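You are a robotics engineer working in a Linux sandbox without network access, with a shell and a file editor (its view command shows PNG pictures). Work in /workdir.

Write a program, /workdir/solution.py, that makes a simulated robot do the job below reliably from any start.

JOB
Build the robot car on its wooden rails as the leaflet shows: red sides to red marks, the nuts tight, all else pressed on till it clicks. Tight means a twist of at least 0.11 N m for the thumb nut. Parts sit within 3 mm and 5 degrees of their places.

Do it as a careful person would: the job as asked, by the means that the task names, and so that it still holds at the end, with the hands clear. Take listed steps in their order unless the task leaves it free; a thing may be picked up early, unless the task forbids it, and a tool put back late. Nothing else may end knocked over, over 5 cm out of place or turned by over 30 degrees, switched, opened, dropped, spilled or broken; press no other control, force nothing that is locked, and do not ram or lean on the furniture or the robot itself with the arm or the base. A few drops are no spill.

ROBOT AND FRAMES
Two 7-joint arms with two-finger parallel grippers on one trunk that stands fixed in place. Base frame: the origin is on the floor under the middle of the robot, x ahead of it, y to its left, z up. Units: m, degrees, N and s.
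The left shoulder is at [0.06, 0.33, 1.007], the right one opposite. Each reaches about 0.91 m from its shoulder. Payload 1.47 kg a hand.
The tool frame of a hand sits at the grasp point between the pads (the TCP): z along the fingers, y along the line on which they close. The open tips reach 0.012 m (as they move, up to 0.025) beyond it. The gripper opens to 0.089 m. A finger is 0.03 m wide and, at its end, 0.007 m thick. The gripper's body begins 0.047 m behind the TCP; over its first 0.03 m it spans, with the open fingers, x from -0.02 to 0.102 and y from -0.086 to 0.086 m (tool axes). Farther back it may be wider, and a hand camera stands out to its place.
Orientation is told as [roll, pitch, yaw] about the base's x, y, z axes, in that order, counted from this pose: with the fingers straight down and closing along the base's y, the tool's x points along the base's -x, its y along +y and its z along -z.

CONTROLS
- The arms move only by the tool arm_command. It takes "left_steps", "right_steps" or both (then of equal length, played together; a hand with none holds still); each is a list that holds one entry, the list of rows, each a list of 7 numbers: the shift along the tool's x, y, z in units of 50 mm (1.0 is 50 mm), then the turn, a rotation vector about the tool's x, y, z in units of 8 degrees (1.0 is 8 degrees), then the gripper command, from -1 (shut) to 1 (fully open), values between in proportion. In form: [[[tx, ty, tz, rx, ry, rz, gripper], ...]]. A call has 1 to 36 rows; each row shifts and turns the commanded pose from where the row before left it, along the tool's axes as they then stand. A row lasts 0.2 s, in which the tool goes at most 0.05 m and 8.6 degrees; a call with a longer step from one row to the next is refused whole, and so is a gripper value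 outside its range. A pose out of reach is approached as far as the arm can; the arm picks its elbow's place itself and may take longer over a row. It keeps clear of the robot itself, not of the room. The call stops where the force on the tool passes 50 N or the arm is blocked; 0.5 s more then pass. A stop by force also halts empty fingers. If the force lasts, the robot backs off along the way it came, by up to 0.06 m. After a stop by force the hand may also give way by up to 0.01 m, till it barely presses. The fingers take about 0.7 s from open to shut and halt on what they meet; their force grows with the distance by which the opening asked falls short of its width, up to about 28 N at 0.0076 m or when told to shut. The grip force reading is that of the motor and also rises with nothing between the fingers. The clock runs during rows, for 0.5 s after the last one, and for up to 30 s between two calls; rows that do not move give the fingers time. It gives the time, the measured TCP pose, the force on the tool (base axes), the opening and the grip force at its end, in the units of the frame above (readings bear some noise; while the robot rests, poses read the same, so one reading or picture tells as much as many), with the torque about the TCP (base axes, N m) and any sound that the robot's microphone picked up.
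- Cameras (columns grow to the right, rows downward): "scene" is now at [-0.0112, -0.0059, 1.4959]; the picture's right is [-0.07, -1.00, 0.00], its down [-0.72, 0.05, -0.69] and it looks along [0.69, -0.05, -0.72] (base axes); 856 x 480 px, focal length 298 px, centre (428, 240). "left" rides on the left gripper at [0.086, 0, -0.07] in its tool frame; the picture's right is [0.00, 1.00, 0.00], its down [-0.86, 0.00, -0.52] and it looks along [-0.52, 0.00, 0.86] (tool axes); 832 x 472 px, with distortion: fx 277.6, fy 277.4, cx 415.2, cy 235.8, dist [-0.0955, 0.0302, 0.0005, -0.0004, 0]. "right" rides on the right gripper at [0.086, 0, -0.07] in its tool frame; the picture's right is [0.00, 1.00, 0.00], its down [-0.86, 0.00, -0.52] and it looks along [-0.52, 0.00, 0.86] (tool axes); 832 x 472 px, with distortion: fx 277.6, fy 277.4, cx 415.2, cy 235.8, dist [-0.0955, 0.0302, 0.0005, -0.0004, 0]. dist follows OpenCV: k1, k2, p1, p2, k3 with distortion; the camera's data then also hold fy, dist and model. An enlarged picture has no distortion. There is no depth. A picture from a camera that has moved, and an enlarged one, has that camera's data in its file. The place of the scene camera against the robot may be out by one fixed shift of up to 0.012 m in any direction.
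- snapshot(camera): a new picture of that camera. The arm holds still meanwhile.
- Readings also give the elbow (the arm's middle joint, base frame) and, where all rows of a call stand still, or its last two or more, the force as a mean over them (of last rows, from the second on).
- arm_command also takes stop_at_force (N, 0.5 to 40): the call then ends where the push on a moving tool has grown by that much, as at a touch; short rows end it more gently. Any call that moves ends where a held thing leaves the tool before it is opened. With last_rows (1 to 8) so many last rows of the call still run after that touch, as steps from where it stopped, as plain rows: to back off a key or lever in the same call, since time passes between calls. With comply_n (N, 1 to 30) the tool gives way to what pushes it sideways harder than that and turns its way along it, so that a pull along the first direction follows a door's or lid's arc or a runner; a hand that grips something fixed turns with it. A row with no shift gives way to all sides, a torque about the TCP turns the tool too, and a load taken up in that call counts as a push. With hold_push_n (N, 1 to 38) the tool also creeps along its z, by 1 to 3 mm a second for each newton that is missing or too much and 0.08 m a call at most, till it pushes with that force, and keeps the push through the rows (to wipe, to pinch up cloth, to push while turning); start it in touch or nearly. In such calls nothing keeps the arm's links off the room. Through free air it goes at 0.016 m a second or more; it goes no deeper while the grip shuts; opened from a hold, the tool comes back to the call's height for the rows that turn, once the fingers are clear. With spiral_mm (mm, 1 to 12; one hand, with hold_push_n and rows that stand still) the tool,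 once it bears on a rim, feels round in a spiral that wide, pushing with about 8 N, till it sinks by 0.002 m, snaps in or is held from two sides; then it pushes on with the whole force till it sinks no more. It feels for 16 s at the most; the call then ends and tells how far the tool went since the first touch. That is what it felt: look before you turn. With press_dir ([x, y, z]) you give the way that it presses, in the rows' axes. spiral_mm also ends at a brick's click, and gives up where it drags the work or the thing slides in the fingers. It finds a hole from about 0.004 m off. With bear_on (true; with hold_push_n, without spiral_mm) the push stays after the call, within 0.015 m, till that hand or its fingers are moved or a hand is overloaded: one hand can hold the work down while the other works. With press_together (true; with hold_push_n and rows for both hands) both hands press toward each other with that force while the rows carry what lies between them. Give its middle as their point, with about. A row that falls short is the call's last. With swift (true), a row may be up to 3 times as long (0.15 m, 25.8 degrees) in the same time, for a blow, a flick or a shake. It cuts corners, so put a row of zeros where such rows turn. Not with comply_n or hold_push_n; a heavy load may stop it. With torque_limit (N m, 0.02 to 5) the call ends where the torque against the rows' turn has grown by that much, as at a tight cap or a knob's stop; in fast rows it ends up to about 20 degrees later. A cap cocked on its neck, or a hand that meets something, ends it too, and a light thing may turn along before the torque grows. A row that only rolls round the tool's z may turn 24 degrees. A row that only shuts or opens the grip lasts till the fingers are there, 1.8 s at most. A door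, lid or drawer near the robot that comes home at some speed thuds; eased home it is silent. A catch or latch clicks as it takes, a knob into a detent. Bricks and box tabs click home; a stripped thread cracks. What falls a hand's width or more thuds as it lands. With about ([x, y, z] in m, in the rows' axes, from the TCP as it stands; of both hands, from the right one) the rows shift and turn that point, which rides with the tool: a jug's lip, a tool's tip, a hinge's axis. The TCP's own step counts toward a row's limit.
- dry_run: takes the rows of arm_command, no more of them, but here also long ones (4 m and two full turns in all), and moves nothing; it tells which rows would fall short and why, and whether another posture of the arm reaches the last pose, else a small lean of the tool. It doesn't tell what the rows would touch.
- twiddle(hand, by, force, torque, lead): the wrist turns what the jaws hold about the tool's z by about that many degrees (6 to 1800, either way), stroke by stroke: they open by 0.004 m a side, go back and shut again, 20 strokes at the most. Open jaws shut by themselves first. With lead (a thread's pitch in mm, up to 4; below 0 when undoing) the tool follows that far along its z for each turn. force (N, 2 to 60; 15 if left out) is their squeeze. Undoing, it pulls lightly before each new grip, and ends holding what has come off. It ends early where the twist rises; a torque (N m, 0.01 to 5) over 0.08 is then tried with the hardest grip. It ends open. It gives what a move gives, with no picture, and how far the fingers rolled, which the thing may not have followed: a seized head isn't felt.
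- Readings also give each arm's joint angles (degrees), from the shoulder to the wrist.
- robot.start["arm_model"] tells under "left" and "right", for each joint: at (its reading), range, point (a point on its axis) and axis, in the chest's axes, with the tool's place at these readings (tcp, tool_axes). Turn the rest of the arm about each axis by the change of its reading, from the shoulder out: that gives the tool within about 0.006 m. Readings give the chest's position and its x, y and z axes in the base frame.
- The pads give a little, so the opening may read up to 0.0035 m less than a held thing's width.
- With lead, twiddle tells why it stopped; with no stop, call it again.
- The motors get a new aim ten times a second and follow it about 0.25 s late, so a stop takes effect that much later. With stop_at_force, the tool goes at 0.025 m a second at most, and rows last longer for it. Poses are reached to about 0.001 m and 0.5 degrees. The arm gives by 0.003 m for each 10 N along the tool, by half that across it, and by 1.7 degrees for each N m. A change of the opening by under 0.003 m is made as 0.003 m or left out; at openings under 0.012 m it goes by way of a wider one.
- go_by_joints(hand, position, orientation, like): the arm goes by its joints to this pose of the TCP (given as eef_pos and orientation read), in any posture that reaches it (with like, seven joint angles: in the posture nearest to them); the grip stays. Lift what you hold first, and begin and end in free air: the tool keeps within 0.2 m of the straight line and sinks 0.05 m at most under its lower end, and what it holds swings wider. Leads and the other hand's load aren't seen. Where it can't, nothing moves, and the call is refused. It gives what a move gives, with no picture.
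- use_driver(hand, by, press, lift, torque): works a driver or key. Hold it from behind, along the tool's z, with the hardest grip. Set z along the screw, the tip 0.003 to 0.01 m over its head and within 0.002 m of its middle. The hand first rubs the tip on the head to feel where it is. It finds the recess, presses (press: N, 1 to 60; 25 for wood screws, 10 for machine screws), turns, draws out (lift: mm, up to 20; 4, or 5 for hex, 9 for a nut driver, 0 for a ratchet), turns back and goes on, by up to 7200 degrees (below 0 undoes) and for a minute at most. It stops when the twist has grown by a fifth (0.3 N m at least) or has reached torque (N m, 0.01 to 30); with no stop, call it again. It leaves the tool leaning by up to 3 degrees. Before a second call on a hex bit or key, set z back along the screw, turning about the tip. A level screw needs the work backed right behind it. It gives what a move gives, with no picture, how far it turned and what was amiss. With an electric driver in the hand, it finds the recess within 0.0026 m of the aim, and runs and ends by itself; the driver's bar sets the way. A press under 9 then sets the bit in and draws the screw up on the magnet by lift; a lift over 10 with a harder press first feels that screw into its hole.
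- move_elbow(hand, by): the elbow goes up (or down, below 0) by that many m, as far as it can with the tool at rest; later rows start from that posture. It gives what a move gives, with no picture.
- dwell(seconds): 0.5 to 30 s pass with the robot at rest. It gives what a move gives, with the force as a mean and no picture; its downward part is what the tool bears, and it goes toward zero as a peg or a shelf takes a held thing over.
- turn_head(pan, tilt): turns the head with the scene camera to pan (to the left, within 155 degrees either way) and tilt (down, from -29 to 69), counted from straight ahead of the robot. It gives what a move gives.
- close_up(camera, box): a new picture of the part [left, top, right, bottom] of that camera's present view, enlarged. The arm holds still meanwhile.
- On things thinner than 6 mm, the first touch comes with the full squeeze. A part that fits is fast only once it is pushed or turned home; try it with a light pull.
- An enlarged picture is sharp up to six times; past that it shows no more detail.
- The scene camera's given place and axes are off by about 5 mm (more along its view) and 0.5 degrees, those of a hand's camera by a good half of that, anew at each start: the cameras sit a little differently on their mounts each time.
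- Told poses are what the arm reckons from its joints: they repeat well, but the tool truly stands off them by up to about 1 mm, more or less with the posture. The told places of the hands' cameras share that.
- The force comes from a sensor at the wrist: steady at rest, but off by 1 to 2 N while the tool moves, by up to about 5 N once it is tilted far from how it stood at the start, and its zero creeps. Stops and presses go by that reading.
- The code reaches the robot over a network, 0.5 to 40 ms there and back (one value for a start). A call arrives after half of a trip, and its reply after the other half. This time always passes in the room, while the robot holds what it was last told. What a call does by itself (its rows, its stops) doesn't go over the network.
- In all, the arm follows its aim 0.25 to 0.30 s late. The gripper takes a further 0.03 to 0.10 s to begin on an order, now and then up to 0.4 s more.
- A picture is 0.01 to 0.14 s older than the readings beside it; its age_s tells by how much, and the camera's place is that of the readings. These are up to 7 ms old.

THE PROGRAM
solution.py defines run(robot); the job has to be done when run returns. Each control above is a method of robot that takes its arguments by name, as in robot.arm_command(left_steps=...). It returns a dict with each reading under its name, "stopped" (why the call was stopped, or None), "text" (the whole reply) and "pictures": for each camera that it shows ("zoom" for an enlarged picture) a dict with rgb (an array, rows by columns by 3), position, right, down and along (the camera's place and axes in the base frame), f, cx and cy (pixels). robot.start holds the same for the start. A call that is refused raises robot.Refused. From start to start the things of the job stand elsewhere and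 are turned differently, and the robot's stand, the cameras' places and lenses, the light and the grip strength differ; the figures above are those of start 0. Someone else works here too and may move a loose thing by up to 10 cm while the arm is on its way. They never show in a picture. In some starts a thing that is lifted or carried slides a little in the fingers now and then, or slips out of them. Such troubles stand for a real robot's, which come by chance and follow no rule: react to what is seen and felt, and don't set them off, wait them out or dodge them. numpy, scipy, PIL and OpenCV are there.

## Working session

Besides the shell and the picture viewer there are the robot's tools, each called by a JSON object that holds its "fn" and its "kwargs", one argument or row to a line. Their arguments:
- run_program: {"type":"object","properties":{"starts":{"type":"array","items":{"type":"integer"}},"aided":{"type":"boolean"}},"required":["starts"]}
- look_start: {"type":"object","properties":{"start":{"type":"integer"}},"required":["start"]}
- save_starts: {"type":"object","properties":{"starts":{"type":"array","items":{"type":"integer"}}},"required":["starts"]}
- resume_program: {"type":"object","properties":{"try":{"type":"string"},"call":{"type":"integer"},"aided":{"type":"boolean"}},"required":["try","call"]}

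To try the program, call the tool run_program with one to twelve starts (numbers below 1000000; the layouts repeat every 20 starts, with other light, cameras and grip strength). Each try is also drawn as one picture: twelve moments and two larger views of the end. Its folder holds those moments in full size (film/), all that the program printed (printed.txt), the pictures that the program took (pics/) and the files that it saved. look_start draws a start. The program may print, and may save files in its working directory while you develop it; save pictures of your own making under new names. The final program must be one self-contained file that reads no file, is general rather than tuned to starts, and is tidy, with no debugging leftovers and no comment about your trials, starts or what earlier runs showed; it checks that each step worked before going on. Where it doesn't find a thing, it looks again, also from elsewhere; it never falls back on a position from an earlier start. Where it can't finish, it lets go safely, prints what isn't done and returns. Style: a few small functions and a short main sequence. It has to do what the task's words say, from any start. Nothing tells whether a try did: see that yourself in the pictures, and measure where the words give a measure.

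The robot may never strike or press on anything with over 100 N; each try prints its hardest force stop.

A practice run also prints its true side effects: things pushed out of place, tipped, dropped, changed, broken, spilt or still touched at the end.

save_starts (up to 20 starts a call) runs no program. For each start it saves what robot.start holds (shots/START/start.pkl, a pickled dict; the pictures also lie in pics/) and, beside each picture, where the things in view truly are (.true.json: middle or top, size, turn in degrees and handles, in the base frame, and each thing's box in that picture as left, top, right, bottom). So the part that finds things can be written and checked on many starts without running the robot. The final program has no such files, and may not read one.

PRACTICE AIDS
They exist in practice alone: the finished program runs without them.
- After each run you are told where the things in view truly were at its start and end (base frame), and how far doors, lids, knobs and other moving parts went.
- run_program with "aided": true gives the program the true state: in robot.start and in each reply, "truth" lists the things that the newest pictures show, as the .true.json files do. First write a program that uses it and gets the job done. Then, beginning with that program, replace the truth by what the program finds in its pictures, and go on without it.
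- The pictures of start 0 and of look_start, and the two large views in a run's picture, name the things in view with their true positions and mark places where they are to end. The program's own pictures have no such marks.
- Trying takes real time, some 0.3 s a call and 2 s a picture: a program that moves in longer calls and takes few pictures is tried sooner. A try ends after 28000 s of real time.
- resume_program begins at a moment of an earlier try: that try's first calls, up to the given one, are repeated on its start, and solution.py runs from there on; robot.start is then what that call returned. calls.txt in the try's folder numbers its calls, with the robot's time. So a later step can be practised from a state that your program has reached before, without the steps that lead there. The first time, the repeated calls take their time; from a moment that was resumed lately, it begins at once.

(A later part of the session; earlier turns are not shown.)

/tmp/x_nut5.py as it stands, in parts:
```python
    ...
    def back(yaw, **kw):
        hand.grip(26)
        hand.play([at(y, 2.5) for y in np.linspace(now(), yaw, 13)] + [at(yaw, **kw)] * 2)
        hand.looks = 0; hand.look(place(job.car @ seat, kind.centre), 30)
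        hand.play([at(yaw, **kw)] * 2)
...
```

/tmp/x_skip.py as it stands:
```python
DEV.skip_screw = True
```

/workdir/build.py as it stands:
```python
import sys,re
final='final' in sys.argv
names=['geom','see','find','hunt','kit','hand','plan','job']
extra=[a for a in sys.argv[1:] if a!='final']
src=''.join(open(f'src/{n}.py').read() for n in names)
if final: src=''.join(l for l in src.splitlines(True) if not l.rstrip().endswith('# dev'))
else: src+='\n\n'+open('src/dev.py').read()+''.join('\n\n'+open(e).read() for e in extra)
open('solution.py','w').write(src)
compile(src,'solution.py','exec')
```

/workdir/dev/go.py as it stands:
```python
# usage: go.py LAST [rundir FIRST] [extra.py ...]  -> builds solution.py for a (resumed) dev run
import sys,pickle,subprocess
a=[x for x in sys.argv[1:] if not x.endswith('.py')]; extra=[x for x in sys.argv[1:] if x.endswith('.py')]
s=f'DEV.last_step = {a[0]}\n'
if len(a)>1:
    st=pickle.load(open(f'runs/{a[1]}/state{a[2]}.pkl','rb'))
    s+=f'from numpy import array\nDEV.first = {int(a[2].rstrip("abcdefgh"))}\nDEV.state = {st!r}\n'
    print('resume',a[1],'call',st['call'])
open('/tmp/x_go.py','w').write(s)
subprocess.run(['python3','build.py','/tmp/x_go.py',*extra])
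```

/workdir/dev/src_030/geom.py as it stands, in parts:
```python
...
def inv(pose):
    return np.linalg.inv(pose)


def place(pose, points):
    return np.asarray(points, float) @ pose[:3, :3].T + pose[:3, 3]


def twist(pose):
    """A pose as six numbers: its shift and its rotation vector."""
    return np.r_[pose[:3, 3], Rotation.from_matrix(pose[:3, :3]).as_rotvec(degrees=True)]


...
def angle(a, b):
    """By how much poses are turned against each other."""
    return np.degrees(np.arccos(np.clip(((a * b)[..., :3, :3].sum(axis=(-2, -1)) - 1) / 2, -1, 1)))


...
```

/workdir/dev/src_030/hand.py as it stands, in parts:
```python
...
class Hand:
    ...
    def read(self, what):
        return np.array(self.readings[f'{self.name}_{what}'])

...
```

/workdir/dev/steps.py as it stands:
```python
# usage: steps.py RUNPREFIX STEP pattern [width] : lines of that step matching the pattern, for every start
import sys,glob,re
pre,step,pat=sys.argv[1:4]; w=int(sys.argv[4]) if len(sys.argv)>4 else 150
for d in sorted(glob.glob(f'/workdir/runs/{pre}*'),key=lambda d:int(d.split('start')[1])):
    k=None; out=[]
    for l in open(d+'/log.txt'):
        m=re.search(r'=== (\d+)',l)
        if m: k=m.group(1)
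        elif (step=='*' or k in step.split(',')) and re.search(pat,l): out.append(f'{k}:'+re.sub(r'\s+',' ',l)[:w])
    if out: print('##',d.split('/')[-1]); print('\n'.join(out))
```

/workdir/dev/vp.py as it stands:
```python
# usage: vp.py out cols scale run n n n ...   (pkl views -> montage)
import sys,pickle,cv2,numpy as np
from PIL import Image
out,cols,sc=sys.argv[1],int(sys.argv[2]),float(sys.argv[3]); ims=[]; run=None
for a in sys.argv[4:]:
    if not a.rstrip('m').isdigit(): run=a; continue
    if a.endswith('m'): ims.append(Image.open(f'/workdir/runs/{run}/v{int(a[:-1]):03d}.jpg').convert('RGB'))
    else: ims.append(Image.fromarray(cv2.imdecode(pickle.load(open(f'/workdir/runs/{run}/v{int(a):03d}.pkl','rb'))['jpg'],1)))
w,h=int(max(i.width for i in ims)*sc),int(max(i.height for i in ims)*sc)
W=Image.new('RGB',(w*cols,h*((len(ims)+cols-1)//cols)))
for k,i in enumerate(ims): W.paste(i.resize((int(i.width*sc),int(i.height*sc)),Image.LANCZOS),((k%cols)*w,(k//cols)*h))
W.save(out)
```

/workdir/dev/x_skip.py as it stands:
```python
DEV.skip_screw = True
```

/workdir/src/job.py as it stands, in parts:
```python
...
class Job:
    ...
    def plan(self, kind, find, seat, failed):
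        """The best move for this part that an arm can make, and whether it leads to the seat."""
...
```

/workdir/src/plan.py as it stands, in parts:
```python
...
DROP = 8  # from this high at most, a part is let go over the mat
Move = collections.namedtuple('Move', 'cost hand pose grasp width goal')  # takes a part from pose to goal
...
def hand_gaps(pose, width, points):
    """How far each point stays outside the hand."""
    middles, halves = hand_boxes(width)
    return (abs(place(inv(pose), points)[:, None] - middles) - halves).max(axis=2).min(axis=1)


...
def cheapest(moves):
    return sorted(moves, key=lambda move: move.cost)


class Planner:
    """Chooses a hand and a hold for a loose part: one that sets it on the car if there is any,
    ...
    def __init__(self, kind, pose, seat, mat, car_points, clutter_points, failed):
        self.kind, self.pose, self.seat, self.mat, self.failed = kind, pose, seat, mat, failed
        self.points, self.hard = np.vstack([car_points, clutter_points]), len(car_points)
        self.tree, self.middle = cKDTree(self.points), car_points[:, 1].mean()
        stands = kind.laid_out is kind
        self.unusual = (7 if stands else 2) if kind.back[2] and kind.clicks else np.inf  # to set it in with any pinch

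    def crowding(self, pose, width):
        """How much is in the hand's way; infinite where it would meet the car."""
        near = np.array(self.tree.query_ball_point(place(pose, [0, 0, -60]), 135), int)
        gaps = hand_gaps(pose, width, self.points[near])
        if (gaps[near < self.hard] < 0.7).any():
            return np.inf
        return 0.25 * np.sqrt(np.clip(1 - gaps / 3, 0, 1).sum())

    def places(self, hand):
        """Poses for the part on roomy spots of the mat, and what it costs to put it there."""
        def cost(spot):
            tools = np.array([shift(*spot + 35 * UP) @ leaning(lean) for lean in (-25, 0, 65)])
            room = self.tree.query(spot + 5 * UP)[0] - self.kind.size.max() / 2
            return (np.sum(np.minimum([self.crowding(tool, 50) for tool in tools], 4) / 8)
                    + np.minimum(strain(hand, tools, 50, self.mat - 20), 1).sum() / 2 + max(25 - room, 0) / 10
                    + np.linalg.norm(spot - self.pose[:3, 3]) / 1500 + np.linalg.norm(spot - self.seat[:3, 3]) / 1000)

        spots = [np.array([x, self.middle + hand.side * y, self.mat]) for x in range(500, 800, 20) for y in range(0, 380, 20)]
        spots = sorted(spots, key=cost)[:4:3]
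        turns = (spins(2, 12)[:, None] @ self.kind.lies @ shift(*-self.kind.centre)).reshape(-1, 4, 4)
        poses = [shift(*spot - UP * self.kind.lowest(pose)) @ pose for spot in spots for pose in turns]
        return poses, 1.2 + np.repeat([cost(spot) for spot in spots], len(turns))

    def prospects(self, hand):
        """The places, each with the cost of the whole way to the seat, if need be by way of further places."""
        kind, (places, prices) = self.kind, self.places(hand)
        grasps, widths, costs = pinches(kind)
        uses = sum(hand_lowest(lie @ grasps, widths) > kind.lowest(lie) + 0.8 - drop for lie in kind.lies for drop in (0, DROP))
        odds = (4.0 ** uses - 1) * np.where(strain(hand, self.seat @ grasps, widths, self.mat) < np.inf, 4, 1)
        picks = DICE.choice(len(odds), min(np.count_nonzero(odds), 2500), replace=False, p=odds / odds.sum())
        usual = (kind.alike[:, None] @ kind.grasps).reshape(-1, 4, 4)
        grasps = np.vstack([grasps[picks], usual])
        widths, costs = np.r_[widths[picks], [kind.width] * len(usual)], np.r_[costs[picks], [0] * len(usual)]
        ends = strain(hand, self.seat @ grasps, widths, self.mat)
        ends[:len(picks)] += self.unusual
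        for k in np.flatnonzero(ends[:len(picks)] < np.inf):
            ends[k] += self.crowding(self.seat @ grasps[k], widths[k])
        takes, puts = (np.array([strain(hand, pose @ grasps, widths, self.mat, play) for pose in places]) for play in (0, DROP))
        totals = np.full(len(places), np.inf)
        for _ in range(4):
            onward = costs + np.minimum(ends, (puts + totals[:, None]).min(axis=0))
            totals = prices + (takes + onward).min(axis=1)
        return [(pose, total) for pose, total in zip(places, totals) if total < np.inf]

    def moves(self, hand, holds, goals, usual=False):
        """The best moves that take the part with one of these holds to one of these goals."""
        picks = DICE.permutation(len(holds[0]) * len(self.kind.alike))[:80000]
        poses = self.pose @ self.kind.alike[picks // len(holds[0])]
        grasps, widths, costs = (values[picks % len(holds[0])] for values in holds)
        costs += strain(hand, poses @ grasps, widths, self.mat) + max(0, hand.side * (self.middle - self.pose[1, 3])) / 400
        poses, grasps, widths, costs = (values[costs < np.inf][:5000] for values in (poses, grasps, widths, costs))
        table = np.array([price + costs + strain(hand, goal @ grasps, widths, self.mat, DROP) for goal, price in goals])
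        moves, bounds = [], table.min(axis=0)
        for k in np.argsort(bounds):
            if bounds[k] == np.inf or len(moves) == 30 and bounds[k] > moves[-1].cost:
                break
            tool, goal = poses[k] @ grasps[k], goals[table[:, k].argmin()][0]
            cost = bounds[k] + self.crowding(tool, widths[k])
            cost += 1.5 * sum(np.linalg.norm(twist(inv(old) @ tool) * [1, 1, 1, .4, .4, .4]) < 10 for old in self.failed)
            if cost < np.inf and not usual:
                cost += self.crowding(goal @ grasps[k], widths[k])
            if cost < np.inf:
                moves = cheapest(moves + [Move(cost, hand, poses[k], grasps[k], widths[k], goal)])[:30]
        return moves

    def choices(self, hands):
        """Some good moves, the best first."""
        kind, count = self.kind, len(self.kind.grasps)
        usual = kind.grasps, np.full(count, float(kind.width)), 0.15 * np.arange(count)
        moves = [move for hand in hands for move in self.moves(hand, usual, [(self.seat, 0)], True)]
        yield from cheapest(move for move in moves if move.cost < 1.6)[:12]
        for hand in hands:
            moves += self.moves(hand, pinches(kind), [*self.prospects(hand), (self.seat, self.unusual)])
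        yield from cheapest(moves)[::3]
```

```bash
cd /workdir; python3 - <<'E'
s=open('src/plan.py').read()
def sub(old,new):
    global s
    assert s.count(old)==1,old
    s=s.replace(old,new)
sub("""    return (abs(place(inv(pose), points)[:, None] - middles) - halves).max(axis=2).min(axis=1)
""","""    return (abs(place(inv(pose), points).T.copy() - middles[..., None]) - halves[..., None]).max(axis=1).min(axis=0)
""")
sub("""        stands = kind.laid_out is kind
        self.unusual = (7 if stands else 2) if kind.back[2] and kind.clicks else np.inf  # to set it in with any pinch
""","""        self.unusual = np.inf if kind.laid_out is kind else 2  # only what needs a stand is set in with any pinch
""")
a=s.index("        moves, bounds = [], table.min(axis=0)"); b=s.index("    def choices")
s=s[:a]+'''        hindrance, moves, worst = functools.cache(lambda k: self.hindrance(poses[k] @ grasps[k], widths[k])), [], np.inf
        for j, k in np.argwhere(table < np.inf)[np.argsort(table[table < np.inf])]:
            if table[j, k] > worst:
                break
            cost, goal = table[j, k] + hindrance(k), goals[j][0]
            if cost < worst and not usual:
                cost += self.crowding(goal @ grasps[k], widths[k])
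            if cost < worst:
                moves = cheapest(moves + [Move(cost, hand, poses[k], grasps[k], widths[k], goal)])[:30]
                worst = moves[-1].cost if len(moves) == 30 else np.inf
        return moves

'''+s[b:]
sub('''    def places(self, hand):''','''    def hindrance(self, pose, width):
        """The crowding of a hold, and more if one like it has failed before."""
        return self.crowding(pose, width) + 1.5 * sum(
            np.linalg.norm(twist(inv(old) @ pose) * [1, 1, 1, 0.4, 0.4, 0.4]) < 10 for old in self.failed)

    def places(self, hand):''')
sub('''        return [(pose, total) for pose, total in zip(places, totals) if total < np.inf]
''','''        return [(pose, total) for pose, total in zip(places, totals) if total < np.inf and (
            angle(pose @ kind.alike, self.pose).min() > 20 or np.linalg.norm((pose - self.pose)[:3, 3]) > 50)]
''')
open('src/plan.py','w').write(s)
E
python3 build.py; time python3 dev/t_graph.py 4 12 6 17
```

```text
power pack    up +z tilt 0 x@-176    | 2.2 w19 15/-86/0>15/60/0 +z x@-30 | 0.0 w56 25/-30/0>25/-0/0 seat t17
power pack    up -z tilt 0 x@-18     | 4.3 w19 60/72/-0>-30/-30/-0 +y z@150 | 2.2 w19 75/-30/-0>-15/30/0 +z x@-60 | 0.2 w56 25/-60/0>25/-0/0 seat t25
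power pack    up +y tilt 0 z@-38     | 3.8 w19 30/-38/0>30/-0/0 +y z@-0 | 2.3 w19 -30/-0/0>60/-30/0 +z x@60 | 0.2 w56 25/60/0>25/-0/0 seat t12
power pack    up -y tilt 0 z@72      | 2.6 w19 -15/72/0>75/90/0 +z x@0 | 0.0 w56 25/-0/0>25/-0/0 seat t8
power pack    up -x tilt 0 z@112     | 3.8 w28 30/22/-0>30/-30/-0 -x z@60 | 2.5 w56 -15/60/0>75/0/0 +z x@0 | 0.0 w56 25/-0/0>25/-0/0 seat t14
power pack    up +x tilt 0 z@-28     | 4.2 w28 15/62/0>15/-30/0 +x z@-120 | 2.2 w56 60/60/0>-30/-30/0 +z x@-30 | 0.0 w56 25/-30/0>25/-0/0 seat t15
thumb nut     up +z tilt 0 x@-62     | 0.1 w18 32/-2/0>32/-0/0 seat t0
thumb nut     up -z tilt 0 x@147     | 7.1 w18 60/-3/-0>-30/30/-0 -y z@-150 | 3.7 w18 60/30/-0>-30/-0/0 +z x@90 | 0.1 w18 32/-0/0>32/-0/0 seat t7
thumb nut     up +y tilt 0 z@108     | 3.9 w18 60/-72/-0>-30/30/0 +z x@-60 | 0.1 w18 32/-0/0>32/-0/0 seat t8
thumb nut     up -y tilt 0 z@100     | 3.9 w18 -30/100/0>60/30/0 +z x@-60 | 0.1 w18 32/-0/0>32/-0/0 seat t6
thumb nut     up -x tilt 0 z@-89     | 5.4 w12 15/1/0>15/30/0 -x z@-60 | 5.2 w18 30/-60/0>30/30/0 -x z@30 | 4.1 w18 -30/30/0>60/30/0 +z x@-60 | 0.1 w18 32/-0/0>32/-0/0 seat t14
thumb nut     up +x tilt 0 z@14      | 5.2 w18 15/14/0>15/30/0 -x z@30 | 3.2 w18 -30/30/0>60/0/0 +z x@0 | 0.1 w18 32/-0/0>32/-0/0 seat t8
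headlight bar up +z tilt 0 x@119     | 2.0 w13 15/29/0>15/-60/0 +z x@30 | 0.0 w76 25/30/0>25/-0/0 seat t15
headlight bar up -z tilt 0 x@-76     | 5.5 w76 -30/-76/0>60/90/0 +x z@90 | 3.9 w23 15/-0/-0>15/30/-0 +x z@120 | 3.8 w76 15/-60/0>15/0/0 +x z@180 | 2.1 w76 60/0/0>-30/-30/0 +z x@-30 | 0.0 w76 25/-30/0>25/-0/0 seat t30
headlight bar up -x tilt 0 z@109     | 4.6 w23 0/19/-0>0/-30/-0 -x z@60 | 3.9 w76 -30/60/0>60/0/0 +z x@0 | 0.0 w76 25/-0/0>25/-0/0 seat t16
headlight bar up +x tilt 0 z@-17     | 4.2 w23 15/73/0>15/-30/0 +x z@-120 | 2.3 w76 60/60/0>-30/-30/0 +z x@-30 | 0.0 w76 25/-30/0>25/-0/0 seat t13
antenna       up +y tilt 0 z@-42     | 5.0 w8 15/-42/0>15/-30/0 -x z@-30 | 2.9 w8 -30/-30/0>60/0/0 seat t11
antenna       up -y tilt 0 z@-125    | 5.8 w8 -0/55/-0>-0/90/0 -x z@-90 | 3.4 w8 -15/-90/0>75/0/0 seat t12
antenna       up -x tilt 0 z@73      | 5.2 w11 0/73/0>0/-30/0 -x z@-30 | 2.9 w8 -30/-30/0>60/0/0 seat t10
antenna       up +x tilt 0 z@-86     | 3.5 w7 -30/-86/0>60/0/0 seat t6
real	2m8.730s
user	3m2.350s
sys	0m9.181s
```

```bash
cd /workdir
python3 dev/go.py 99 dev/x_skip.py
```

```text
(no output)
```

{"fn": "run_program", "kwargs": {
  "starts": [40,41,42,43]
}}

```text
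start 40: the program ran to its end; ended at 969 s after 553 calls; force stops 0; side effects: none; picture: runs/031_start40/film.png
truly, at the start (base frame, m): gear motor middle [0.607, 0.085, 0.762], turned 177.0 degrees; gear motor middle [0.606, -0.195, 0.762], turned 3.0 degrees; long spacer middle [0.712, 0.08, 0.769], turned -90.0 degrees; long spacer middle [0.712, -0.19, 0.769], turned -90.0 degrees; long spacer middle [0.712, 0.13, 0.769], turned -90.0 degrees; long spacer middle [0.712, -0.24, 0.769], turned -90.0 degrees; upper deck middle [0.774, 0.235, 0.77], turned -90.0 degrees; motor strap middle [0.587, 0.15, 0.763], turned -90.0 degrees; motor strap middle [0.587, -0.26, 0.763], turned -90.0 degrees; green power pack middle [0.652, -0.27, 0.765], turned -90.0 degrees; motor driver unit middle [0.652, 0.16, 0.764], turned -90.0 degrees; headlight bar middle [0.586, -0.355, 0.764], turned -90.0 degrees; thumb nut middle [0.747, -0.32, 0.757], turned -90.0 degrees; thumb nut middle [0.747, -0.37, 0.757], turned -90.0 degrees; thumb nut middle [0.697, -0.32, 0.757], turned -90.0 degrees; thumb nut middle [0.697, -0.37, 0.757], turned -90.0 degrees
truly, at the end (base frame, m): gear motor middle [0.756, -0.015, 0.795], turned 91.0 degrees; gear motor middle [0.757, -0.096, 0.795], turned 91.0 degrees; long spacer middle [0.673, -0.011, 0.802], turned -90.0 degrees; long spacer middle [0.673, -0.101, 0.802], turned -97.0 degrees; long spacer middle [0.801, -0.017, 0.802], turned -84.0 degrees; long spacer middle [0.801, -0.093, 0.802], turned -94.0 degrees; upper deck middle [0.737, -0.056, 0.827], turned -90.0 degrees; motor strap middle [0.758, -0.02, 0.798], turned -90.0 degrees; motor strap middle [0.759, -0.09, 0.798], turned -90.0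 degrees; green power pack middle [0.703, -0.056, 0.799], turned -90.0 degrees; motor driver unit middle [0.668, -0.056, 0.799], turned -89.0 degrees; headlight bar middle [0.635, -0.056, 0.798], turned -89.0 degrees; thumb nut middle [0.8, -0.017, 0.833], turned -84.0 degrees; thumb nut middle [0.673, -0.101, 0.833], turned -86.0 degrees; thumb nut middle [0.801, -0.093, 0.833], turned -23.0 degrees; thumb nut middle [0.672, -0.011, 0.833], turned -102.0 degrees

start 41: the program ran to its end; ended at 1571 s after 723 calls; force stops 0; side effects: none; picture: runs/031_start41/film.png
truly, at the start (base frame, m): gear motor middle [0.607, 0.085, 0.762], turned 177.0 degrees; gear motor middle [0.606, -0.195, 0.762], turned 3.0 degrees; long spacer middle [0.712, 0.08, 0.769], turned -90.0 degrees; long spacer middle [0.712, -0.19, 0.769], turned -90.0 degrees; long spacer middle [0.712, 0.13, 0.769], turned -90.0 degrees; long spacer middle [0.712, -0.24, 0.769], turned -90.0 degrees; upper deck middle [0.774, 0.235, 0.77], turned -90.0 degrees; motor strap middle [0.587, 0.15, 0.763], turned -90.0 degrees; motor strap middle [0.587, -0.26, 0.763], turned -90.0 degrees; green power pack middle [0.652, -0.27, 0.765], turned -90.0 degrees; motor driver unit middle [0.652, 0.16, 0.764], turned -90.0 degrees; headlight bar middle [0.586, -0.355, 0.764], turned -90.0 degrees; thumb nut middle [0.747, -0.32, 0.757], turned -90.0 degrees; thumb nut middle [0.747, -0.37, 0.757], turned -90.0 degrees; thumb nut middle [0.697, -0.32, 0.757], turned -90.0 degrees; thumb nut middle [0.697, -0.37, 0.757], turned -90.0 degrees
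truly, at the end (base frame, m): gear motor middle [0.755, -0.015, 0.795], turned -123.0 degrees; gear motor middle [0.755, -0.095, 0.795], turned -58.0 degrees; long spacer middle [0.799, -0.018, 0.802], turned -64.0 degrees; long spacer middle [0.672, -0.01, 0.802], turned -108.0 degrees; long spacer middle [0.69, 0.127, 0.757], turned -69.0 degrees; long spacer middle [0.799, -0.093, 0.802], turned -88.0 degrees; upper deck middle [0.774, 0.235, 0.77], turned -90.0 degrees; motor strap middle [0.757, -0.09, 0.798], turned -90.0 degrees; motor strap middle [0.758, -0.02, 0.798], turned -90.0 degrees; green power pack middle [0.701, -0.055, 0.799], turned -90.0 degrees; motor driver unit middle [0.666, -0.055, 0.799], turned -90.0 degrees; headlight bar middle [0.634, -0.055, 0.798], turned -90.0 degrees; thumb nut middle [0.747, -0.32, 0.757], turned -90.0 degrees; thumb nut middle [0.747, -0.37, 0.757], turned -90.0 degrees; thumb nut middle [0.698, -0.32, 0.757], turned -90.0 degrees; thumb nut middle [0.698, -0.37, 0.757], turned -90.0 degrees
FAILED 10 spacer the part has slipped out of the fingers

start 42: the program ran to its end; ended at 1202 s after 513 calls; force stops 0; side effects: none; picture: runs/031_start42/film.png
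truly, at the start (base frame, m): gear motor middle [0.607, 0.085, 0.762], turned 177.0 degrees; gear motor middle [0.606, -0.195, 0.762], turned 3.0 degrees; long spacer middle [0.712, 0.08, 0.769], turned -90.0 degrees; long spacer middle [0.712, -0.19, 0.769], turned -90.0 degrees; long spacer middle [0.712, 0.13, 0.769], turned -90.0 degrees; long spacer middle [0.712, -0.24, 0.769], turned -90.0 degrees; upper deck middle [0.774, 0.235, 0.77], turned -90.0 degrees; motor strap middle [0.587, 0.15, 0.763], turned -90.0 degrees; motor strap middle [0.587, -0.26, 0.763], turned -90.0 degrees; green power pack middle [0.652, -0.27, 0.765], turned -90.0 degrees; motor driver unit middle [0.652, 0.16, 0.764], turned -90.0 degrees; headlight bar middle [0.586, -0.355, 0.764], turned -90.0 degrees; thumb nut middle [0.747, -0.32, 0.757], turned -90.0 degrees; thumb nut middle [0.747, -0.37, 0.757], turned -90.0 degrees; thumb nut middle [0.697, -0.32, 0.757], turned -90.0 degrees; thumb nut middle [0.697, -0.37, 0.757], turned -90.0 degrees
truly, at the end (base frame, m): gear motor middle [0.755, -0.015, 0.795], turned -122.0 degrees; gear motor middle [0.755, -0.094, 0.795], turned -59.0 degrees; long spacer middle [0.672, -0.01, 0.802], turned -70.0 degrees; long spacer middle [0.672, -0.1, 0.802], turned -90.0 degrees; long spacer middle [0.8, -0.017, 0.802], turned -92.0 degrees; long spacer middle [0.8, -0.092, 0.802], turned -88.0 degrees; upper deck middle [0.736, -0.055, 0.827], turned -90.0 degrees; motor strap middle [0.758, -0.02, 0.798], turned -90.0 degrees; motor strap middle [0.758, -0.09, 0.798], turned -90.0 degrees; green power pack middle [0.702, -0.055, 0.799], turned -90.0 degrees; motor driver unit middle [0.667, -0.055, 0.799], turned -90.0 degrees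; headlight bar middle [0.635, -0.055, 0.798], turned -90.0 degrees; thumb nut middle [0.792, -0.121, 0.757], turned -77.0 degrees; thumb nut middle [0.748, -0.37, 0.757], turned -90.0 degrees; thumb nut middle [0.698, -0.32, 0.757], turned -90.0 degrees; thumb nut middle [0.8, -0.017, 0.833], turned -93.0 degrees
FAILED 13 thumb nut too many attempts

start 43: the program ran to its end; ended at 1030 s after 574 calls; force stops 0; side effects: none; picture: runs/031_start43/film.png
truly, at the start (base frame, m): gear motor middle [0.607, 0.085, 0.762], turned 177.0 degrees; gear motor middle [0.606, -0.195, 0.762], turned 3.0 degrees; long spacer middle [0.712, 0.08, 0.769], turned -90.0 degrees; long spacer middle [0.712, -0.19, 0.769], turned -90.0 degrees; long spacer middle [0.712, 0.13, 0.769], turned -90.0 degrees; long spacer middle [0.712, -0.24, 0.769], turned -90.0 degrees; upper deck middle [0.774, 0.235, 0.77], turned -90.0 degrees; motor strap middle [0.587, 0.15, 0.763], turned -90.0 degrees; motor strap middle [0.587, -0.26, 0.763], turned -90.0 degrees; green power pack middle [0.652, -0.27, 0.765], turned -90.0 degrees; motor driver unit middle [0.652, 0.16, 0.764], turned -90.0 degrees; headlight bar middle [0.586, -0.355, 0.764], turned -90.0 degrees; thumb nut middle [0.747, -0.32, 0.757], turned -90.0 degrees; thumb nut middle [0.747, -0.37, 0.757], turned -90.0 degrees; thumb nut middle [0.697, -0.32, 0.757], turned -90.0 degrees; thumb nut middle [0.697, -0.37, 0.757], turned -90.0 degrees
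truly, at the end (base frame, m): gear motor middle [0.757, -0.013, 0.795], turned 90.0 degrees; gear motor middle [0.758, -0.094, 0.795], turned 90.0 degrees; long spacer middle [0.674, -0.01, 0.802], turned -90.0 degrees; long spacer middle [0.675, -0.099, 0.802], turned -94.0 degrees; long spacer middle [0.802, -0.016, 0.802], turned -67.0 degrees; long spacer middle [0.802, -0.092, 0.802], turned -82.0 degrees; upper deck middle [0.739, -0.055, 0.827], turned -90.0 degrees; motor strap middle [0.76, -0.019, 0.798], turned -90.0 degrees; motor strap middle [0.76, -0.089, 0.798], turned -90.0 degrees; green power pack middle [0.704, -0.054, 0.8], turned -90.0 degrees; motor driver unit middle [0.669, -0.055, 0.799], turned -90.0 degrees; headlight bar middle [0.637, -0.055, 0.798], turned -90.0 degrees; thumb nut middle [0.802, -0.091, 0.833], turned -19.0 degrees; thumb nut middle [0.674, -0.099, 0.833], turned -33.0 degrees; thumb nut middle [0.802, -0.015, 0.833], turned -79.0 degrees; thumb nut middle [0.674, -0.009, 0.833], turned -85.0 degrees
```

```bash
cd /workdir; python3 dev/steps.py 031 '*' 'TROUBLE|FAILED' 120; python3 dev/steps.py 031_start41 10 'find|inspect|plan|TROUBLE|gripped|down|left the' 170 | head -70
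```

```text
## 031_start40
14:[660] TROUBLE thumb nut the thumb nut has moved 
## 031_start41
7:[385] TROUBLE spacer the part has slipped out of the fingers 
7:[441] TROUBLE spacer the left arm does not reach that far 
10:[721] TROUBLE spacer the spacer is not in the fingers 
10:[791] TROUBLE spacer something is in the way to the spacer 
10:[921] TROUBLE spacer the spacer has moved 
10:[984] TROUBLE spacer something is in the way to the spacer 
10:[1116] TROUBLE spacer something is in the way to the spacer 
10:[1261] TROUBLE spacer the spacer has moved 
10:[1379] TROUBLE spacer there is no way to take the spacer 
10:[1567] TROUBLE spacer the spacer is not in the fingers 
10:[1568] FAILED 10 spacer the part has slipped out of the fingers 
## 031_start42
13:[613] TROUBLE thumb nut the part has slipped out of the fingers 
13:[648] TROUBLE thumb nut there is no way to take the thumb nut 
13:[685] TROUBLE thumb nut there is no way to take the thumb nut 
13:[724] TROUBLE thumb nut there is no way to take the thumb nut 
13:[776] TROUBLE thumb nut something is in the way to the thumb nut 
13:[806] TROUBLE thumb nut there is no way to take the thumb nut 
13:[843] TROUBLE thumb nut there is no way to take the thumb nut 
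13:[882] TROUBLE thumb nut there is no way to take the thumb nut 
13:[933] TROUBLE thumb nut the thumb nut has moved 
13:[963] TROUBLE thumb nut there is no way to take the thumb nut 
13:[1012] TROUBLE thumb nut the thumb nut has moved 
13:[1045] TROUBLE thumb nut there is no way to take the thumb nut 
13:[1081] TROUBLE thumb nut there is no way to take the thumb nut 
13:[1116] TROUBLE thumb nut there is no way to take the thumb nut 
13:[1151] TROUBLE thumb nut there is no way to take the thumb nut 
13:[1190] TROUBLE thumb nut there is no way to take the thumb nut 
13:[1202] FAILED 13 thumb nut too many attempts 
## 031_start43
0:[49] TROUBLE left motor the left motor has moved 
## 031_start41
10:[592] find spacer 102 8 0.47[817. -40. 767.] 0.33[ 696. -320. 770.] 0.36[ 696. -367. 769.] 0.39[815. -75. 770.] 
10:[600] inspect 104 [0.29, 0.28, 0.52] [799.32 -18.79 802.33] up -z tilt 2 x@83 0.54 
10:[612] inspect 106 [0.17, 0.15, 0.23] [ 701.89 -309.83 819.77] up +z tilt 11 x@33 0.23 
10:[612] find spacer 102 20 0.70[ 536. -396. 848.] 0.78[617. 232. 802.] 0.46[ 682. -314. 853.] 0.58[634. -17. 836.] 
10:[632] inspect 108 [0.2, 0.27, 0.36] [ 521.37 -398.35 847.06] up +y tilt 33 z@92 0.36 
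10:[642] inspect 110 [0.3, 0.42, 0.39] [611.91 239.49 757.44] up -y tilt 0 z@-180 0.42 
10:[653] inspect 112 [0.17, 0.15, 0.25] [ 696.13 -304.94 820.39] up -z tilt 6 x@48 0.25 
10:[664] inspect 114 [0.17, 0.37, 0.46] [646.48 -53.24 807.09] up -y tilt 16 z@-90 0.46 
10:[675] inspect 116 [0.15, 0.28, 0.23] [ 538.24 -318.95 757.76] up -y tilt 0 z@90 0.28 
10:[684] find spacer 118 8 0.35[ 699. -315. 768.] 0.33[ 590. -353. 769.] 0.42[895. 37. 767.] 0.42[889. 70. 768.] 
10:[693] inspect 120 [0.16, 0.16, 0.23] [ 703.61 -309.17 818.07] up +z tilt 13 x@-53 0.23 
10:[702] inspect 122 [0.16, 0.5, 0.49] [ 591.9 -358.4 757.79] up -y tilt 0 z@-90 0.51 
10:[702] plan right 4.25 w 11.87 at (592,-338,781 lean -30 yaw 90 roll 0) to (array([ 600. , -195.05]), 'up +z tilt 0 x@0') (577,-195,789 lean 60 yaw 0 roll 0) 
10:[721] gripped 17.9 11.87 27.7 [-2.8 1.9 -0.9] [-2.76 -0.04 0.71] 
10:[721] TROUBLE spacer the spacer is not in the fingers 
10:[729] find spacer 127 8 0.33[ 696. -319. 770.] 0.45[816. -39. 769.] 0.41[816. -74. 769.] 0.34[ 696. -365. 769.] 
10:[740] inspect 129 [0.17, 0.18, 0.23] [ 701.82 -308.21 817.74] up +z tilt 7 x@4 0.23 
10:[752] inspect 131 [0.28, 0.26, 0.53] [799.66 -18.47 801.94] up +z tilt 1 x@-120 0.53 
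10:[752] find spacer 127 23 0.73[ 590. -358. 760.] 0.72[ 528. -273. 825.] 0.67[ 527. -386. 823.] 0.51[ 681. -350. 854.] 
10:[776] inspect 133 [0.16, 0.53, 0.51] [ 585.12 -358.55 757.46] up -y tilt 0 z@-90 0.55 
10:[776] plan right 5.68 w 11.88 at (585,-336,778 lean 60 yaw -90 roll -0) to (array([ 620. , -235.81]), 'up +z tilt 0 x@-30') (637,-246,791 lean -30 yaw -30 roll 0) 
10:[791] TROUBLE spacer something is in the way to the spacer 
10:[796] find spacer 138 8 0.53[816. -39. 770.] 0.41[816. -74. 768.] 0.31[ 696. -317. 770.] 0.34[ 696. -367. 770.] 
10:[807] inspect 140 [0.28, 0.26, 0.53] [798.35 -19.3 802.04] up +z tilt 5 x@-80 0.53 
10:[819] inspect 142 [0.29, 0.27, 0.57] [798.91 -91.74 801.36] up -z tilt 7 x@11 0.57 
10:[819] find spacer 138 19 0.75[ 535. -279. 844.] 0.76[ 530. -361. 829.] 0.82[612. 239. 756.] 0.65[536. -9. 847.] 
10:[842] inspect 144 [0.17, 0.32, 0.26] [ 525.5 -278.92 755.99] up -y tilt 0 z@-179 0.32 
10:[851] inspect 146 [0.2, 0.29, 0.29] [ 537.73 -313.85 757.9 ] up +x tilt 0 z@-90 0.29 
10:[861] inspect 148 [0.17, 0.31, 0.26] [614.27 232.7 757.41] up -y tilt 0 z@-1 0.31 
10:[870] inspect 150 [0.19, 0.32, 0.29] [490.01 -67.23 755.66] up +x tilt 0 z@180 0.32 
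10:[880] inspect 152 [0.16, 0.31, 0.26] [ 501.53 -311.76 757.51] up -y tilt 0 z@-91 0.31 
10:[889] find spacer 154 7 0.34[ 696. -316. 770.] 0.35[ 590. -352. 769.] 0.55[613. 262. 770.] 0.41[910. 61. 767.] 
10:[898] inspect 156 [0.17, 0.16, 0.24] [ 702.3 -308.69 814.3 ] up +z tilt 8 x@-140 0.24 
10:[908] inspect 158 [0.15, 0.53, 0.5] [ 585.24 -359.44 754.99] up -y tilt 0 z@-90 0.53 
10:[908] plan right 5.03 w 11.88 at (585,-347,782 lean -30 yaw 90 roll 0) to (array([ 620. , -195.73]), 'up +z tilt 0 x@60') (597,-182,781 lean 60 yaw -30 roll 0) 
10:[921] TROUBLE spacer the spacer has moved 
10:[925] find spacer 163 9 0.47[816. -39. 769.] 0.33[ 696. -320. 770.] 0.33[ 697. -368. 767.] 0.33[ 589. -365. 770.] 
10:[937] inspect 165 [0.29, 0.27, 0.53] [799.85 -16.67 801.99] up -z tilt 5 x@32 0.53 
10:[950] inspect 167 [0.17, 0.18, 0.24] [ 701.21 -311.47 814.01] up +z tilt 14 x@-157 0.24 
10:[950] find spacer 163 21 0.71[ 584. -358. 755.] 0.71[ 532. -408. 834.] 0.76[617. 233. 796.] 0.66[688. 128. 757.] 
10:[968] inspect 169 [0.15, 0.54, 0.54] [ 585.24 -358.62 757.75] up -y tilt 0 z@-90 0.54 
10:[968] plan right 5.7 w 11.87 at (591,-331,780 lean 60 yaw -90 roll 15) to (array([ 600. , -155.73]), 'up +z tilt 0 x@-120') (620,-167,796 lean -30 yaw -30 roll 0) 
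10:[984] TROUBLE spacer something is in the way to the spacer 
10:[988] find spacer 174 8 0.36[ 696. -319. 769.] 0.52[489. 83. 768.] 0.34[ 696. -365. 770.] 0.44[816. -38. 769.] 
10:[999] inspect 176 [0.17, 0.15, 0.24] [ 700.39 -311.14 816.58] up +z tilt 18 x@-116 0.24 
10:[1010] inspect 178 [0.17, 0.32, 0.26] [501.09 69.19 754.93] up +y tilt 0 z@90 0.32 
10:[1010] find spacer 174 22 0.67[ 535. -397. 846.] 0.64[634. -56. 825.] 0.65[535. -6. 846.] 0.78[616. 233. 798.] 
10:[1034] inspect 180 [0.19, 0.32, 0.35] [ 490.33 -421.88 793.33] up +y tilt 21 z@176 0.35 
10:[1042] inspect 182 [0.21, 0.42, 0.45] [634.12 -74.5 801.47] up +y tilt 36 z@90 0.48 
10:[1054] inspect 184 [0.18, 0.33, 0.29] [489.99 -64.47 756.09] up +x tilt 0 z@179 0.33 
10:[1063] inspect 186 [0.29, 0.44, 0.37] [611.9 239.22 757.72] up +y tilt 0 z@-0 0.45 
10:[1074] inspect 188 [0.17, 0.19, 0.26] [ 698.19 -357.56 822.91] up -z tilt 30 x@-177 0.26 
10:[1082] find spacer 190 8 0.37[ 696. -317. 767.] 0.35[ 591. -360. 768.] 0.43[902. 30. 770.] 0.49[614. 269. 767.] 
10:[1091] inspect 192 [0.17, 0.18, 0.12] [ 705.91 -325.14 756.36] up +y tilt 0 z@145 0.18 
10:[1100] inspect 194 [0.15, 0.54, 0.5] [ 585.06 -359.32 756.74] up -y tilt 0 z@90 0.54 
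10:[1100] plan right 5.24 w 11.88 at (585,-334,779 lean -15 yaw 90 roll 0) to (array([ 620. , -235.5]), 'up +z tilt 0 x@180') (598,-236,794 lean 75 yaw -0 roll 0) 
10:[1116] TROUBLE spacer something is in the way to the spacer 
10:[1120] find spacer 199 9 0.35[ 697. -317. 767.] 0.47[816. -38. 769.] 0.35[ 696. -367. 769.] 0.40[815. -74. 768.] 
10:[1131] inspect 201 [0.17, 0.18, 0.22] [ 699.21 -313.24 822.61] up -z tilt 29 x@-88 0.22 
10:[1142] inspect 203 [0.29, 0.27, 0.54] [796.68 -16.82 802.99] up +z tilt 11 x@113 0.54 
10:[1142] find spacer 199 23 0.78[ 535. -443. 846.] 0.65[634. -49. 835.] 0.77[612. 239. 755.] 0.68[865. 20. 818.] 
10:[1164] inspect 205 [0.21, 0.4, 0.37] [ 489.07 -489.4 757.62] up +x tilt 0 z@178 0.4 
10:[1175] inspect 207 [0.17, 0.41, 0.37] [632.3 -78.39 756.1 ] up +y tilt 0 z@-90 0.41 
10:[1184] inspect 209 [0.17, 0.32, 0.28] [614.34 232.59 756.16] up -x tilt 0 z@0 0.32 
10:[1193] inspect 211 [0.35, 0.49, 0.44] [902.09 72.16 757.75] up +x tilt 0 z@97 0.49 
10:[1204] inspect 213 [0.17, 0.17, 0.24] [ 694.77 -309.96 824.98] up -z tilt 25 x@138 0.24 
10:[1211] find spacer 215 8 0.35[ 696. -316. 769.] 0.53[613. 262. 770.] 0.49[615. 230. 770.] 0.38[900. 10. 768.] 
10:[1220] inspect 217 [0.17, 0.14, 0.23] [ 699.56 -308.55 816.53] up +z tilt 12 x@-77 0.23 
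10:[1232] inspect 219 [0.2, 0.32, 0.36] [614.6 233.79 772.86] up -x tilt 42 z@-179 0.36 Exception ignored on flushing sys.stdout:
BrokenPipeError: [Errno 32] Broken pipe
```

```bash
cd /workdir; python3 dev/steps.py 031_start42 13 'find|inspect|plan|TROUBLE|gripped|down|left the|dry' 170 | head -40
```

```text
## 031_start42
13:[588] find thumb nut 105 15 0.93[ 747. -319. 757.] 0.93[ 698. -320. 755.] 0.90[ 747. -369. 757.] 0.44[ 803. -215. 756.] 
13:[597] inspect 107 [0.8, 0.78, 0.72] [ 747.68 -319.62 755.42] up +z tilt 0 x@101 0.8 
13:[597] plan right 0.01 w 18.5 at (744,-319,781 lean 32 yaw -4 roll 0) to seat (796,-92,854 lean 32 yaw -0 roll -0) 
13:[608] gripped 18.6 18.5 28.1 [-0.5 -0.1 0.4] [-0.15 0.22 -0.27] 
13:[613] r {} [796.29 -91.55 878.99] F [-0.1 0. 0.3] T [-0.01 0.01 0. ] gap 7.2 in row 15 (right hand): the held thing left the tool; the commanded {'heard': 'thud'} 
13:[613] TROUBLE thumb nut the part has slipped out of the fingers 
13:[619] find thumb nut 112 26 0.83[ 792. -122. 757.] 0.95[ 698. -320. 757.] 0.90[ 747. -370. 757.] 0.82[619. 227. 818.] 
13:[648] inspect 114 [0.67, 0.65, 0.58] [ 792.25 -120.87 754.96] up +z tilt 0 x@-56 0.67 
13:[648] TROUBLE thumb nut there is no way to take the thumb nut 
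13:[659] find thumb nut 118 25 0.82[ 792. -121. 755.] 0.93[ 697. -320. 757.] 0.90[ 747. -369. 757.] 0.68[809. -26. 828.] 
13:[685] inspect 120 [0.67, 0.64, 0.59] [ 792.03 -121.03 755.88] up +z tilt 0 x@-67 0.67 
13:[685] TROUBLE thumb nut there is no way to take the thumb nut 
13:[698] find thumb nut 124 27 0.84[ 792. -122. 757.] 0.94[ 698. -320. 756.] 0.91[ 747. -370. 757.] 0.67[812. -31. 821.] 
13:[724] inspect 126 [0.68, 0.66, 0.61] [ 791.95 -121.08 755.5 ] up +z tilt 0 x@-61 0.69 
13:[724] TROUBLE thumb nut there is no way to take the thumb nut 
13:[735] find thumb nut 130 26 0.85[ 792. -122. 757.] 0.94[ 698. -319. 757.] 0.92[ 747. -369. 757.] 0.68[815. -34. 816.] 
13:[762] inspect 132 [0.67, 0.66, 0.61] [ 791.88 -121.14 756.3 ] up +z tilt 0 x@-66 0.67 
13:[762] plan right 10.18 w 17.91 at (790,-140,776 lean 60 yaw 84 roll 0) to (array([ 620. , -194.79]), 'up +z tilt 0 x@-90') (601,-195,775 lean 60 yaw -0 roll 0) 
13:[776] TROUBLE thumb nut something is in the way to the thumb nut 
13:[780] find thumb nut 137 27 0.85[ 792. -122. 757.] 0.94[ 698. -320. 757.] 0.91[ 747. -369. 757.] 0.64[821. -41. 804.] 
13:[806] inspect 139 [0.68, 0.66, 0.6] [ 791.83 -120.9 756.43] up +z tilt 0 x@-61 0.68 
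13:[806] TROUBLE thumb nut there is no way to take the thumb nut 
13:[818] find thumb nut 143 25 0.83[ 792. -122. 757.] 0.92[ 698. -320. 756.] 0.92[ 748. -370. 755.] 0.78[609. 230. 799.] 
13:[843] inspect 145 [0.68, 0.65, 0.59] [ 791.8 -120.48 756.36] up +z tilt 0 x@-135 0.68 
13:[843] TROUBLE thumb nut there is no way to take the thumb nut 
13:[854] find thumb nut 149 26 0.82[ 793. -121. 754.] 0.91[ 697. -319. 757.] 0.91[ 748. -370. 755.] 0.68[814. -33. 818.] 
13:[882] inspect 151 [0.67, 0.65, 0.59] [ 792. -120.86 755.31] up +z tilt 0 x@-67 0.67 
13:[882] TROUBLE thumb nut there is no way to take the thumb nut 
13:[893] find thumb nut 155 26 0.86[ 793. -121. 755.] 0.95[ 698. -320. 756.] 0.94[ 747. -370. 757.] 0.66[815. -33. 817.] 
13:[919] inspect 157 [0.65, 0.63, 0.56] [ 792.02 -120.98 757.09] up +z tilt 0 x@-98 0.65 
13:[919] plan right 4.03 w 17.91 at (784,-140,779 lean 15 yaw 67 roll 0) to (array([ 620. , -214.99]), 'up +z tilt 0 x@-60') (603,-225,777 lean 15 yaw 30 roll 0) 
13:[933] TROUBLE thumb nut the thumb nut has moved 
13:[936] find thumb nut 162 26 0.84[ 792. -122. 757.] 0.93[ 698. -320. 757.] 0.91[ 747. -369. 757.] 0.80[622. 235. 793.] 
13:[963] inspect 164 [0.67, 0.66, 0.6] [ 792.04 -121.16 756.61] up +z tilt 0 x@-136 0.68 
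13:[963] TROUBLE thumb nut there is no way to take the thumb nut 
13:[973] find thumb nut 168 27 0.81[ 792. -122. 757.] 0.95[ 698. -320. 757.] 0.92[ 747. -369. 757.] 0.68[810. -28. 825.] 
13:[998] inspect 170 [0.68, 0.66, 0.6] [ 791.99 -121.04 757.17] up +z tilt 0 x@-70 0.68 
13:[998] plan right 5.55 w 17.91 at (783,-139,779 lean 15 yaw 65 roll 0) to (array([ 620. , -214.81]), 'up +z tilt 0 x@0') (600,-215,777 lean 15 yaw 0 roll 0) 
13:[1012] TROUBLE thumb nut the thumb nut has moved 
```

```bash
cd /workdir; python3 dev/steps.py 031_start41 7 'find|inspect|plan|TROUBLE|gripped|down|left the|dry|reach' 190 | head -24; python3 dev/vp.py /tmp/a.png 2 0.9 031_start41 102 103 031_start42 113 114m
```

```text
## 031_start41
7:[360] find spacer 61 8 0.74[714. 129. 768.] 0.69[713. 79. 769.] 0.79[ 713. -241. 768.] 0.68[ 713. -191. 769.] 
7:[370] inspect 63 [0.75, 0.73, 0.67] [713.55 128.87 769.03] up +z tilt 0 x@-17 0.75 
7:[370] plan left 0.14 w 12.0 at (709,129,804 lean 30 yaw -2 roll 0) to seat (795,-18,836 lean 30 yaw -0 roll 0) 
7:[382] gripped 12.0 12.0 27.1 [0. 1. 1.2] [-0.35 -0.22 0.22] 
7:[385] l {} [708.68 130.01 895.87] F [-0.4 0.4 0.2] T [-0.03 -0.05 -0.01] gap 0.0 in row 4 (left hand): the held thing left the tool; the commanded p {} 
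7:[385] TROUBLE spacer the part has slipped out of the fingers 
7:[391] find spacer 68 21 0.74[708. 124. 770.] 0.71[715. 77. 776.] 0.77[ 714. -241. 768.] 0.78[612. 239. 756.] 
7:[412] inspect 70 [0.44, 0.45, 0.6] [707.49 126.11 774.05] up +z tilt 4 x@-53 0.6 
7:[412] plan left 0.14 w 12.0 at (702,123,809 lean 31 yaw 7 roll -4) to seat (796,-19,836 lean 30 yaw -0 roll 0) 
7:[422] gripped 11.2 12.0 27.9 [-0.2 1.4 0.7] [-0.16 0.62 -0.08] 
7:[437] l {'hold_push_n': 3.5} [795.68 -15.58 886.67] F [0.9 1.4 3.6] T [-0.04 -0.01 -0.04] gap 11.2 {'left hand out of reach, approached as far as the arm can': 'row 1 (row 1: the arm is stre
7:[438] l {'hold_push_n': 3.5} [794.88 -15.88 886.17] F [0.1 1.5 2.8] T [-0.09 0.05 -0.05] gap 11.2 {'left hand out of reach, approached as far as the arm can': 'row 1 (row 1: the arm is stret
7:[438] l {'hold_push_n': 3.5} [794.88 -15.98 886.17] F [-0.1 1.2 3.8] T [-0.06 0.05 -0.04] gap 11.2 {'left hand out of reach, approached as far as the arm can': 'row 1 (row 1: the arm is stre
7:[439] l {'stop_at_force': 15} [794.78 -15.98 886.47] F [0.3 1. 2.7] T [-0.09 0.04 -0.05] gap 11.2 {'left hand out of reach, approached as far as the arm can': 'row 1 (row 1: the arm is stret
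7:[441] l {} [793.68 -14.98 901.87] F [-0.1 1. 0.7] T [-0.11 0. -0.06] gap 11.2 {'left hand out of reach, approached as far as the arm can': 'row 2 (row 2: the arm is stretched; short by 0.005
7:[441] TROUBLE spacer the left arm does not reach that far 
7:[448] down [-0.49 0.12 4.52] [0.1 0.8 1.1] 
7:[454] find spacer 78 20 0.72[713. 78. 768.] 0.60[688. 129. 757.] 0.77[ 714. -241. 767.] 0.78[531. 6. 833.] 
7:[475] inspect 80 [0.74, 0.72, 0.65] [713.38 78.94 769.78] up +z tilt 0 x@-24 0.74 
7:[475] plan left 0.14 w 12.0 at (709,80,804 lean 30 yaw -9 roll 0) to seat (796,-19,837 lean 30 yaw -0 roll 0) 
7:[486] gripped 12.0 12.0 27.6 [-0.3 0.4 1. ] [-0.33 -0.06 0.16] 
```

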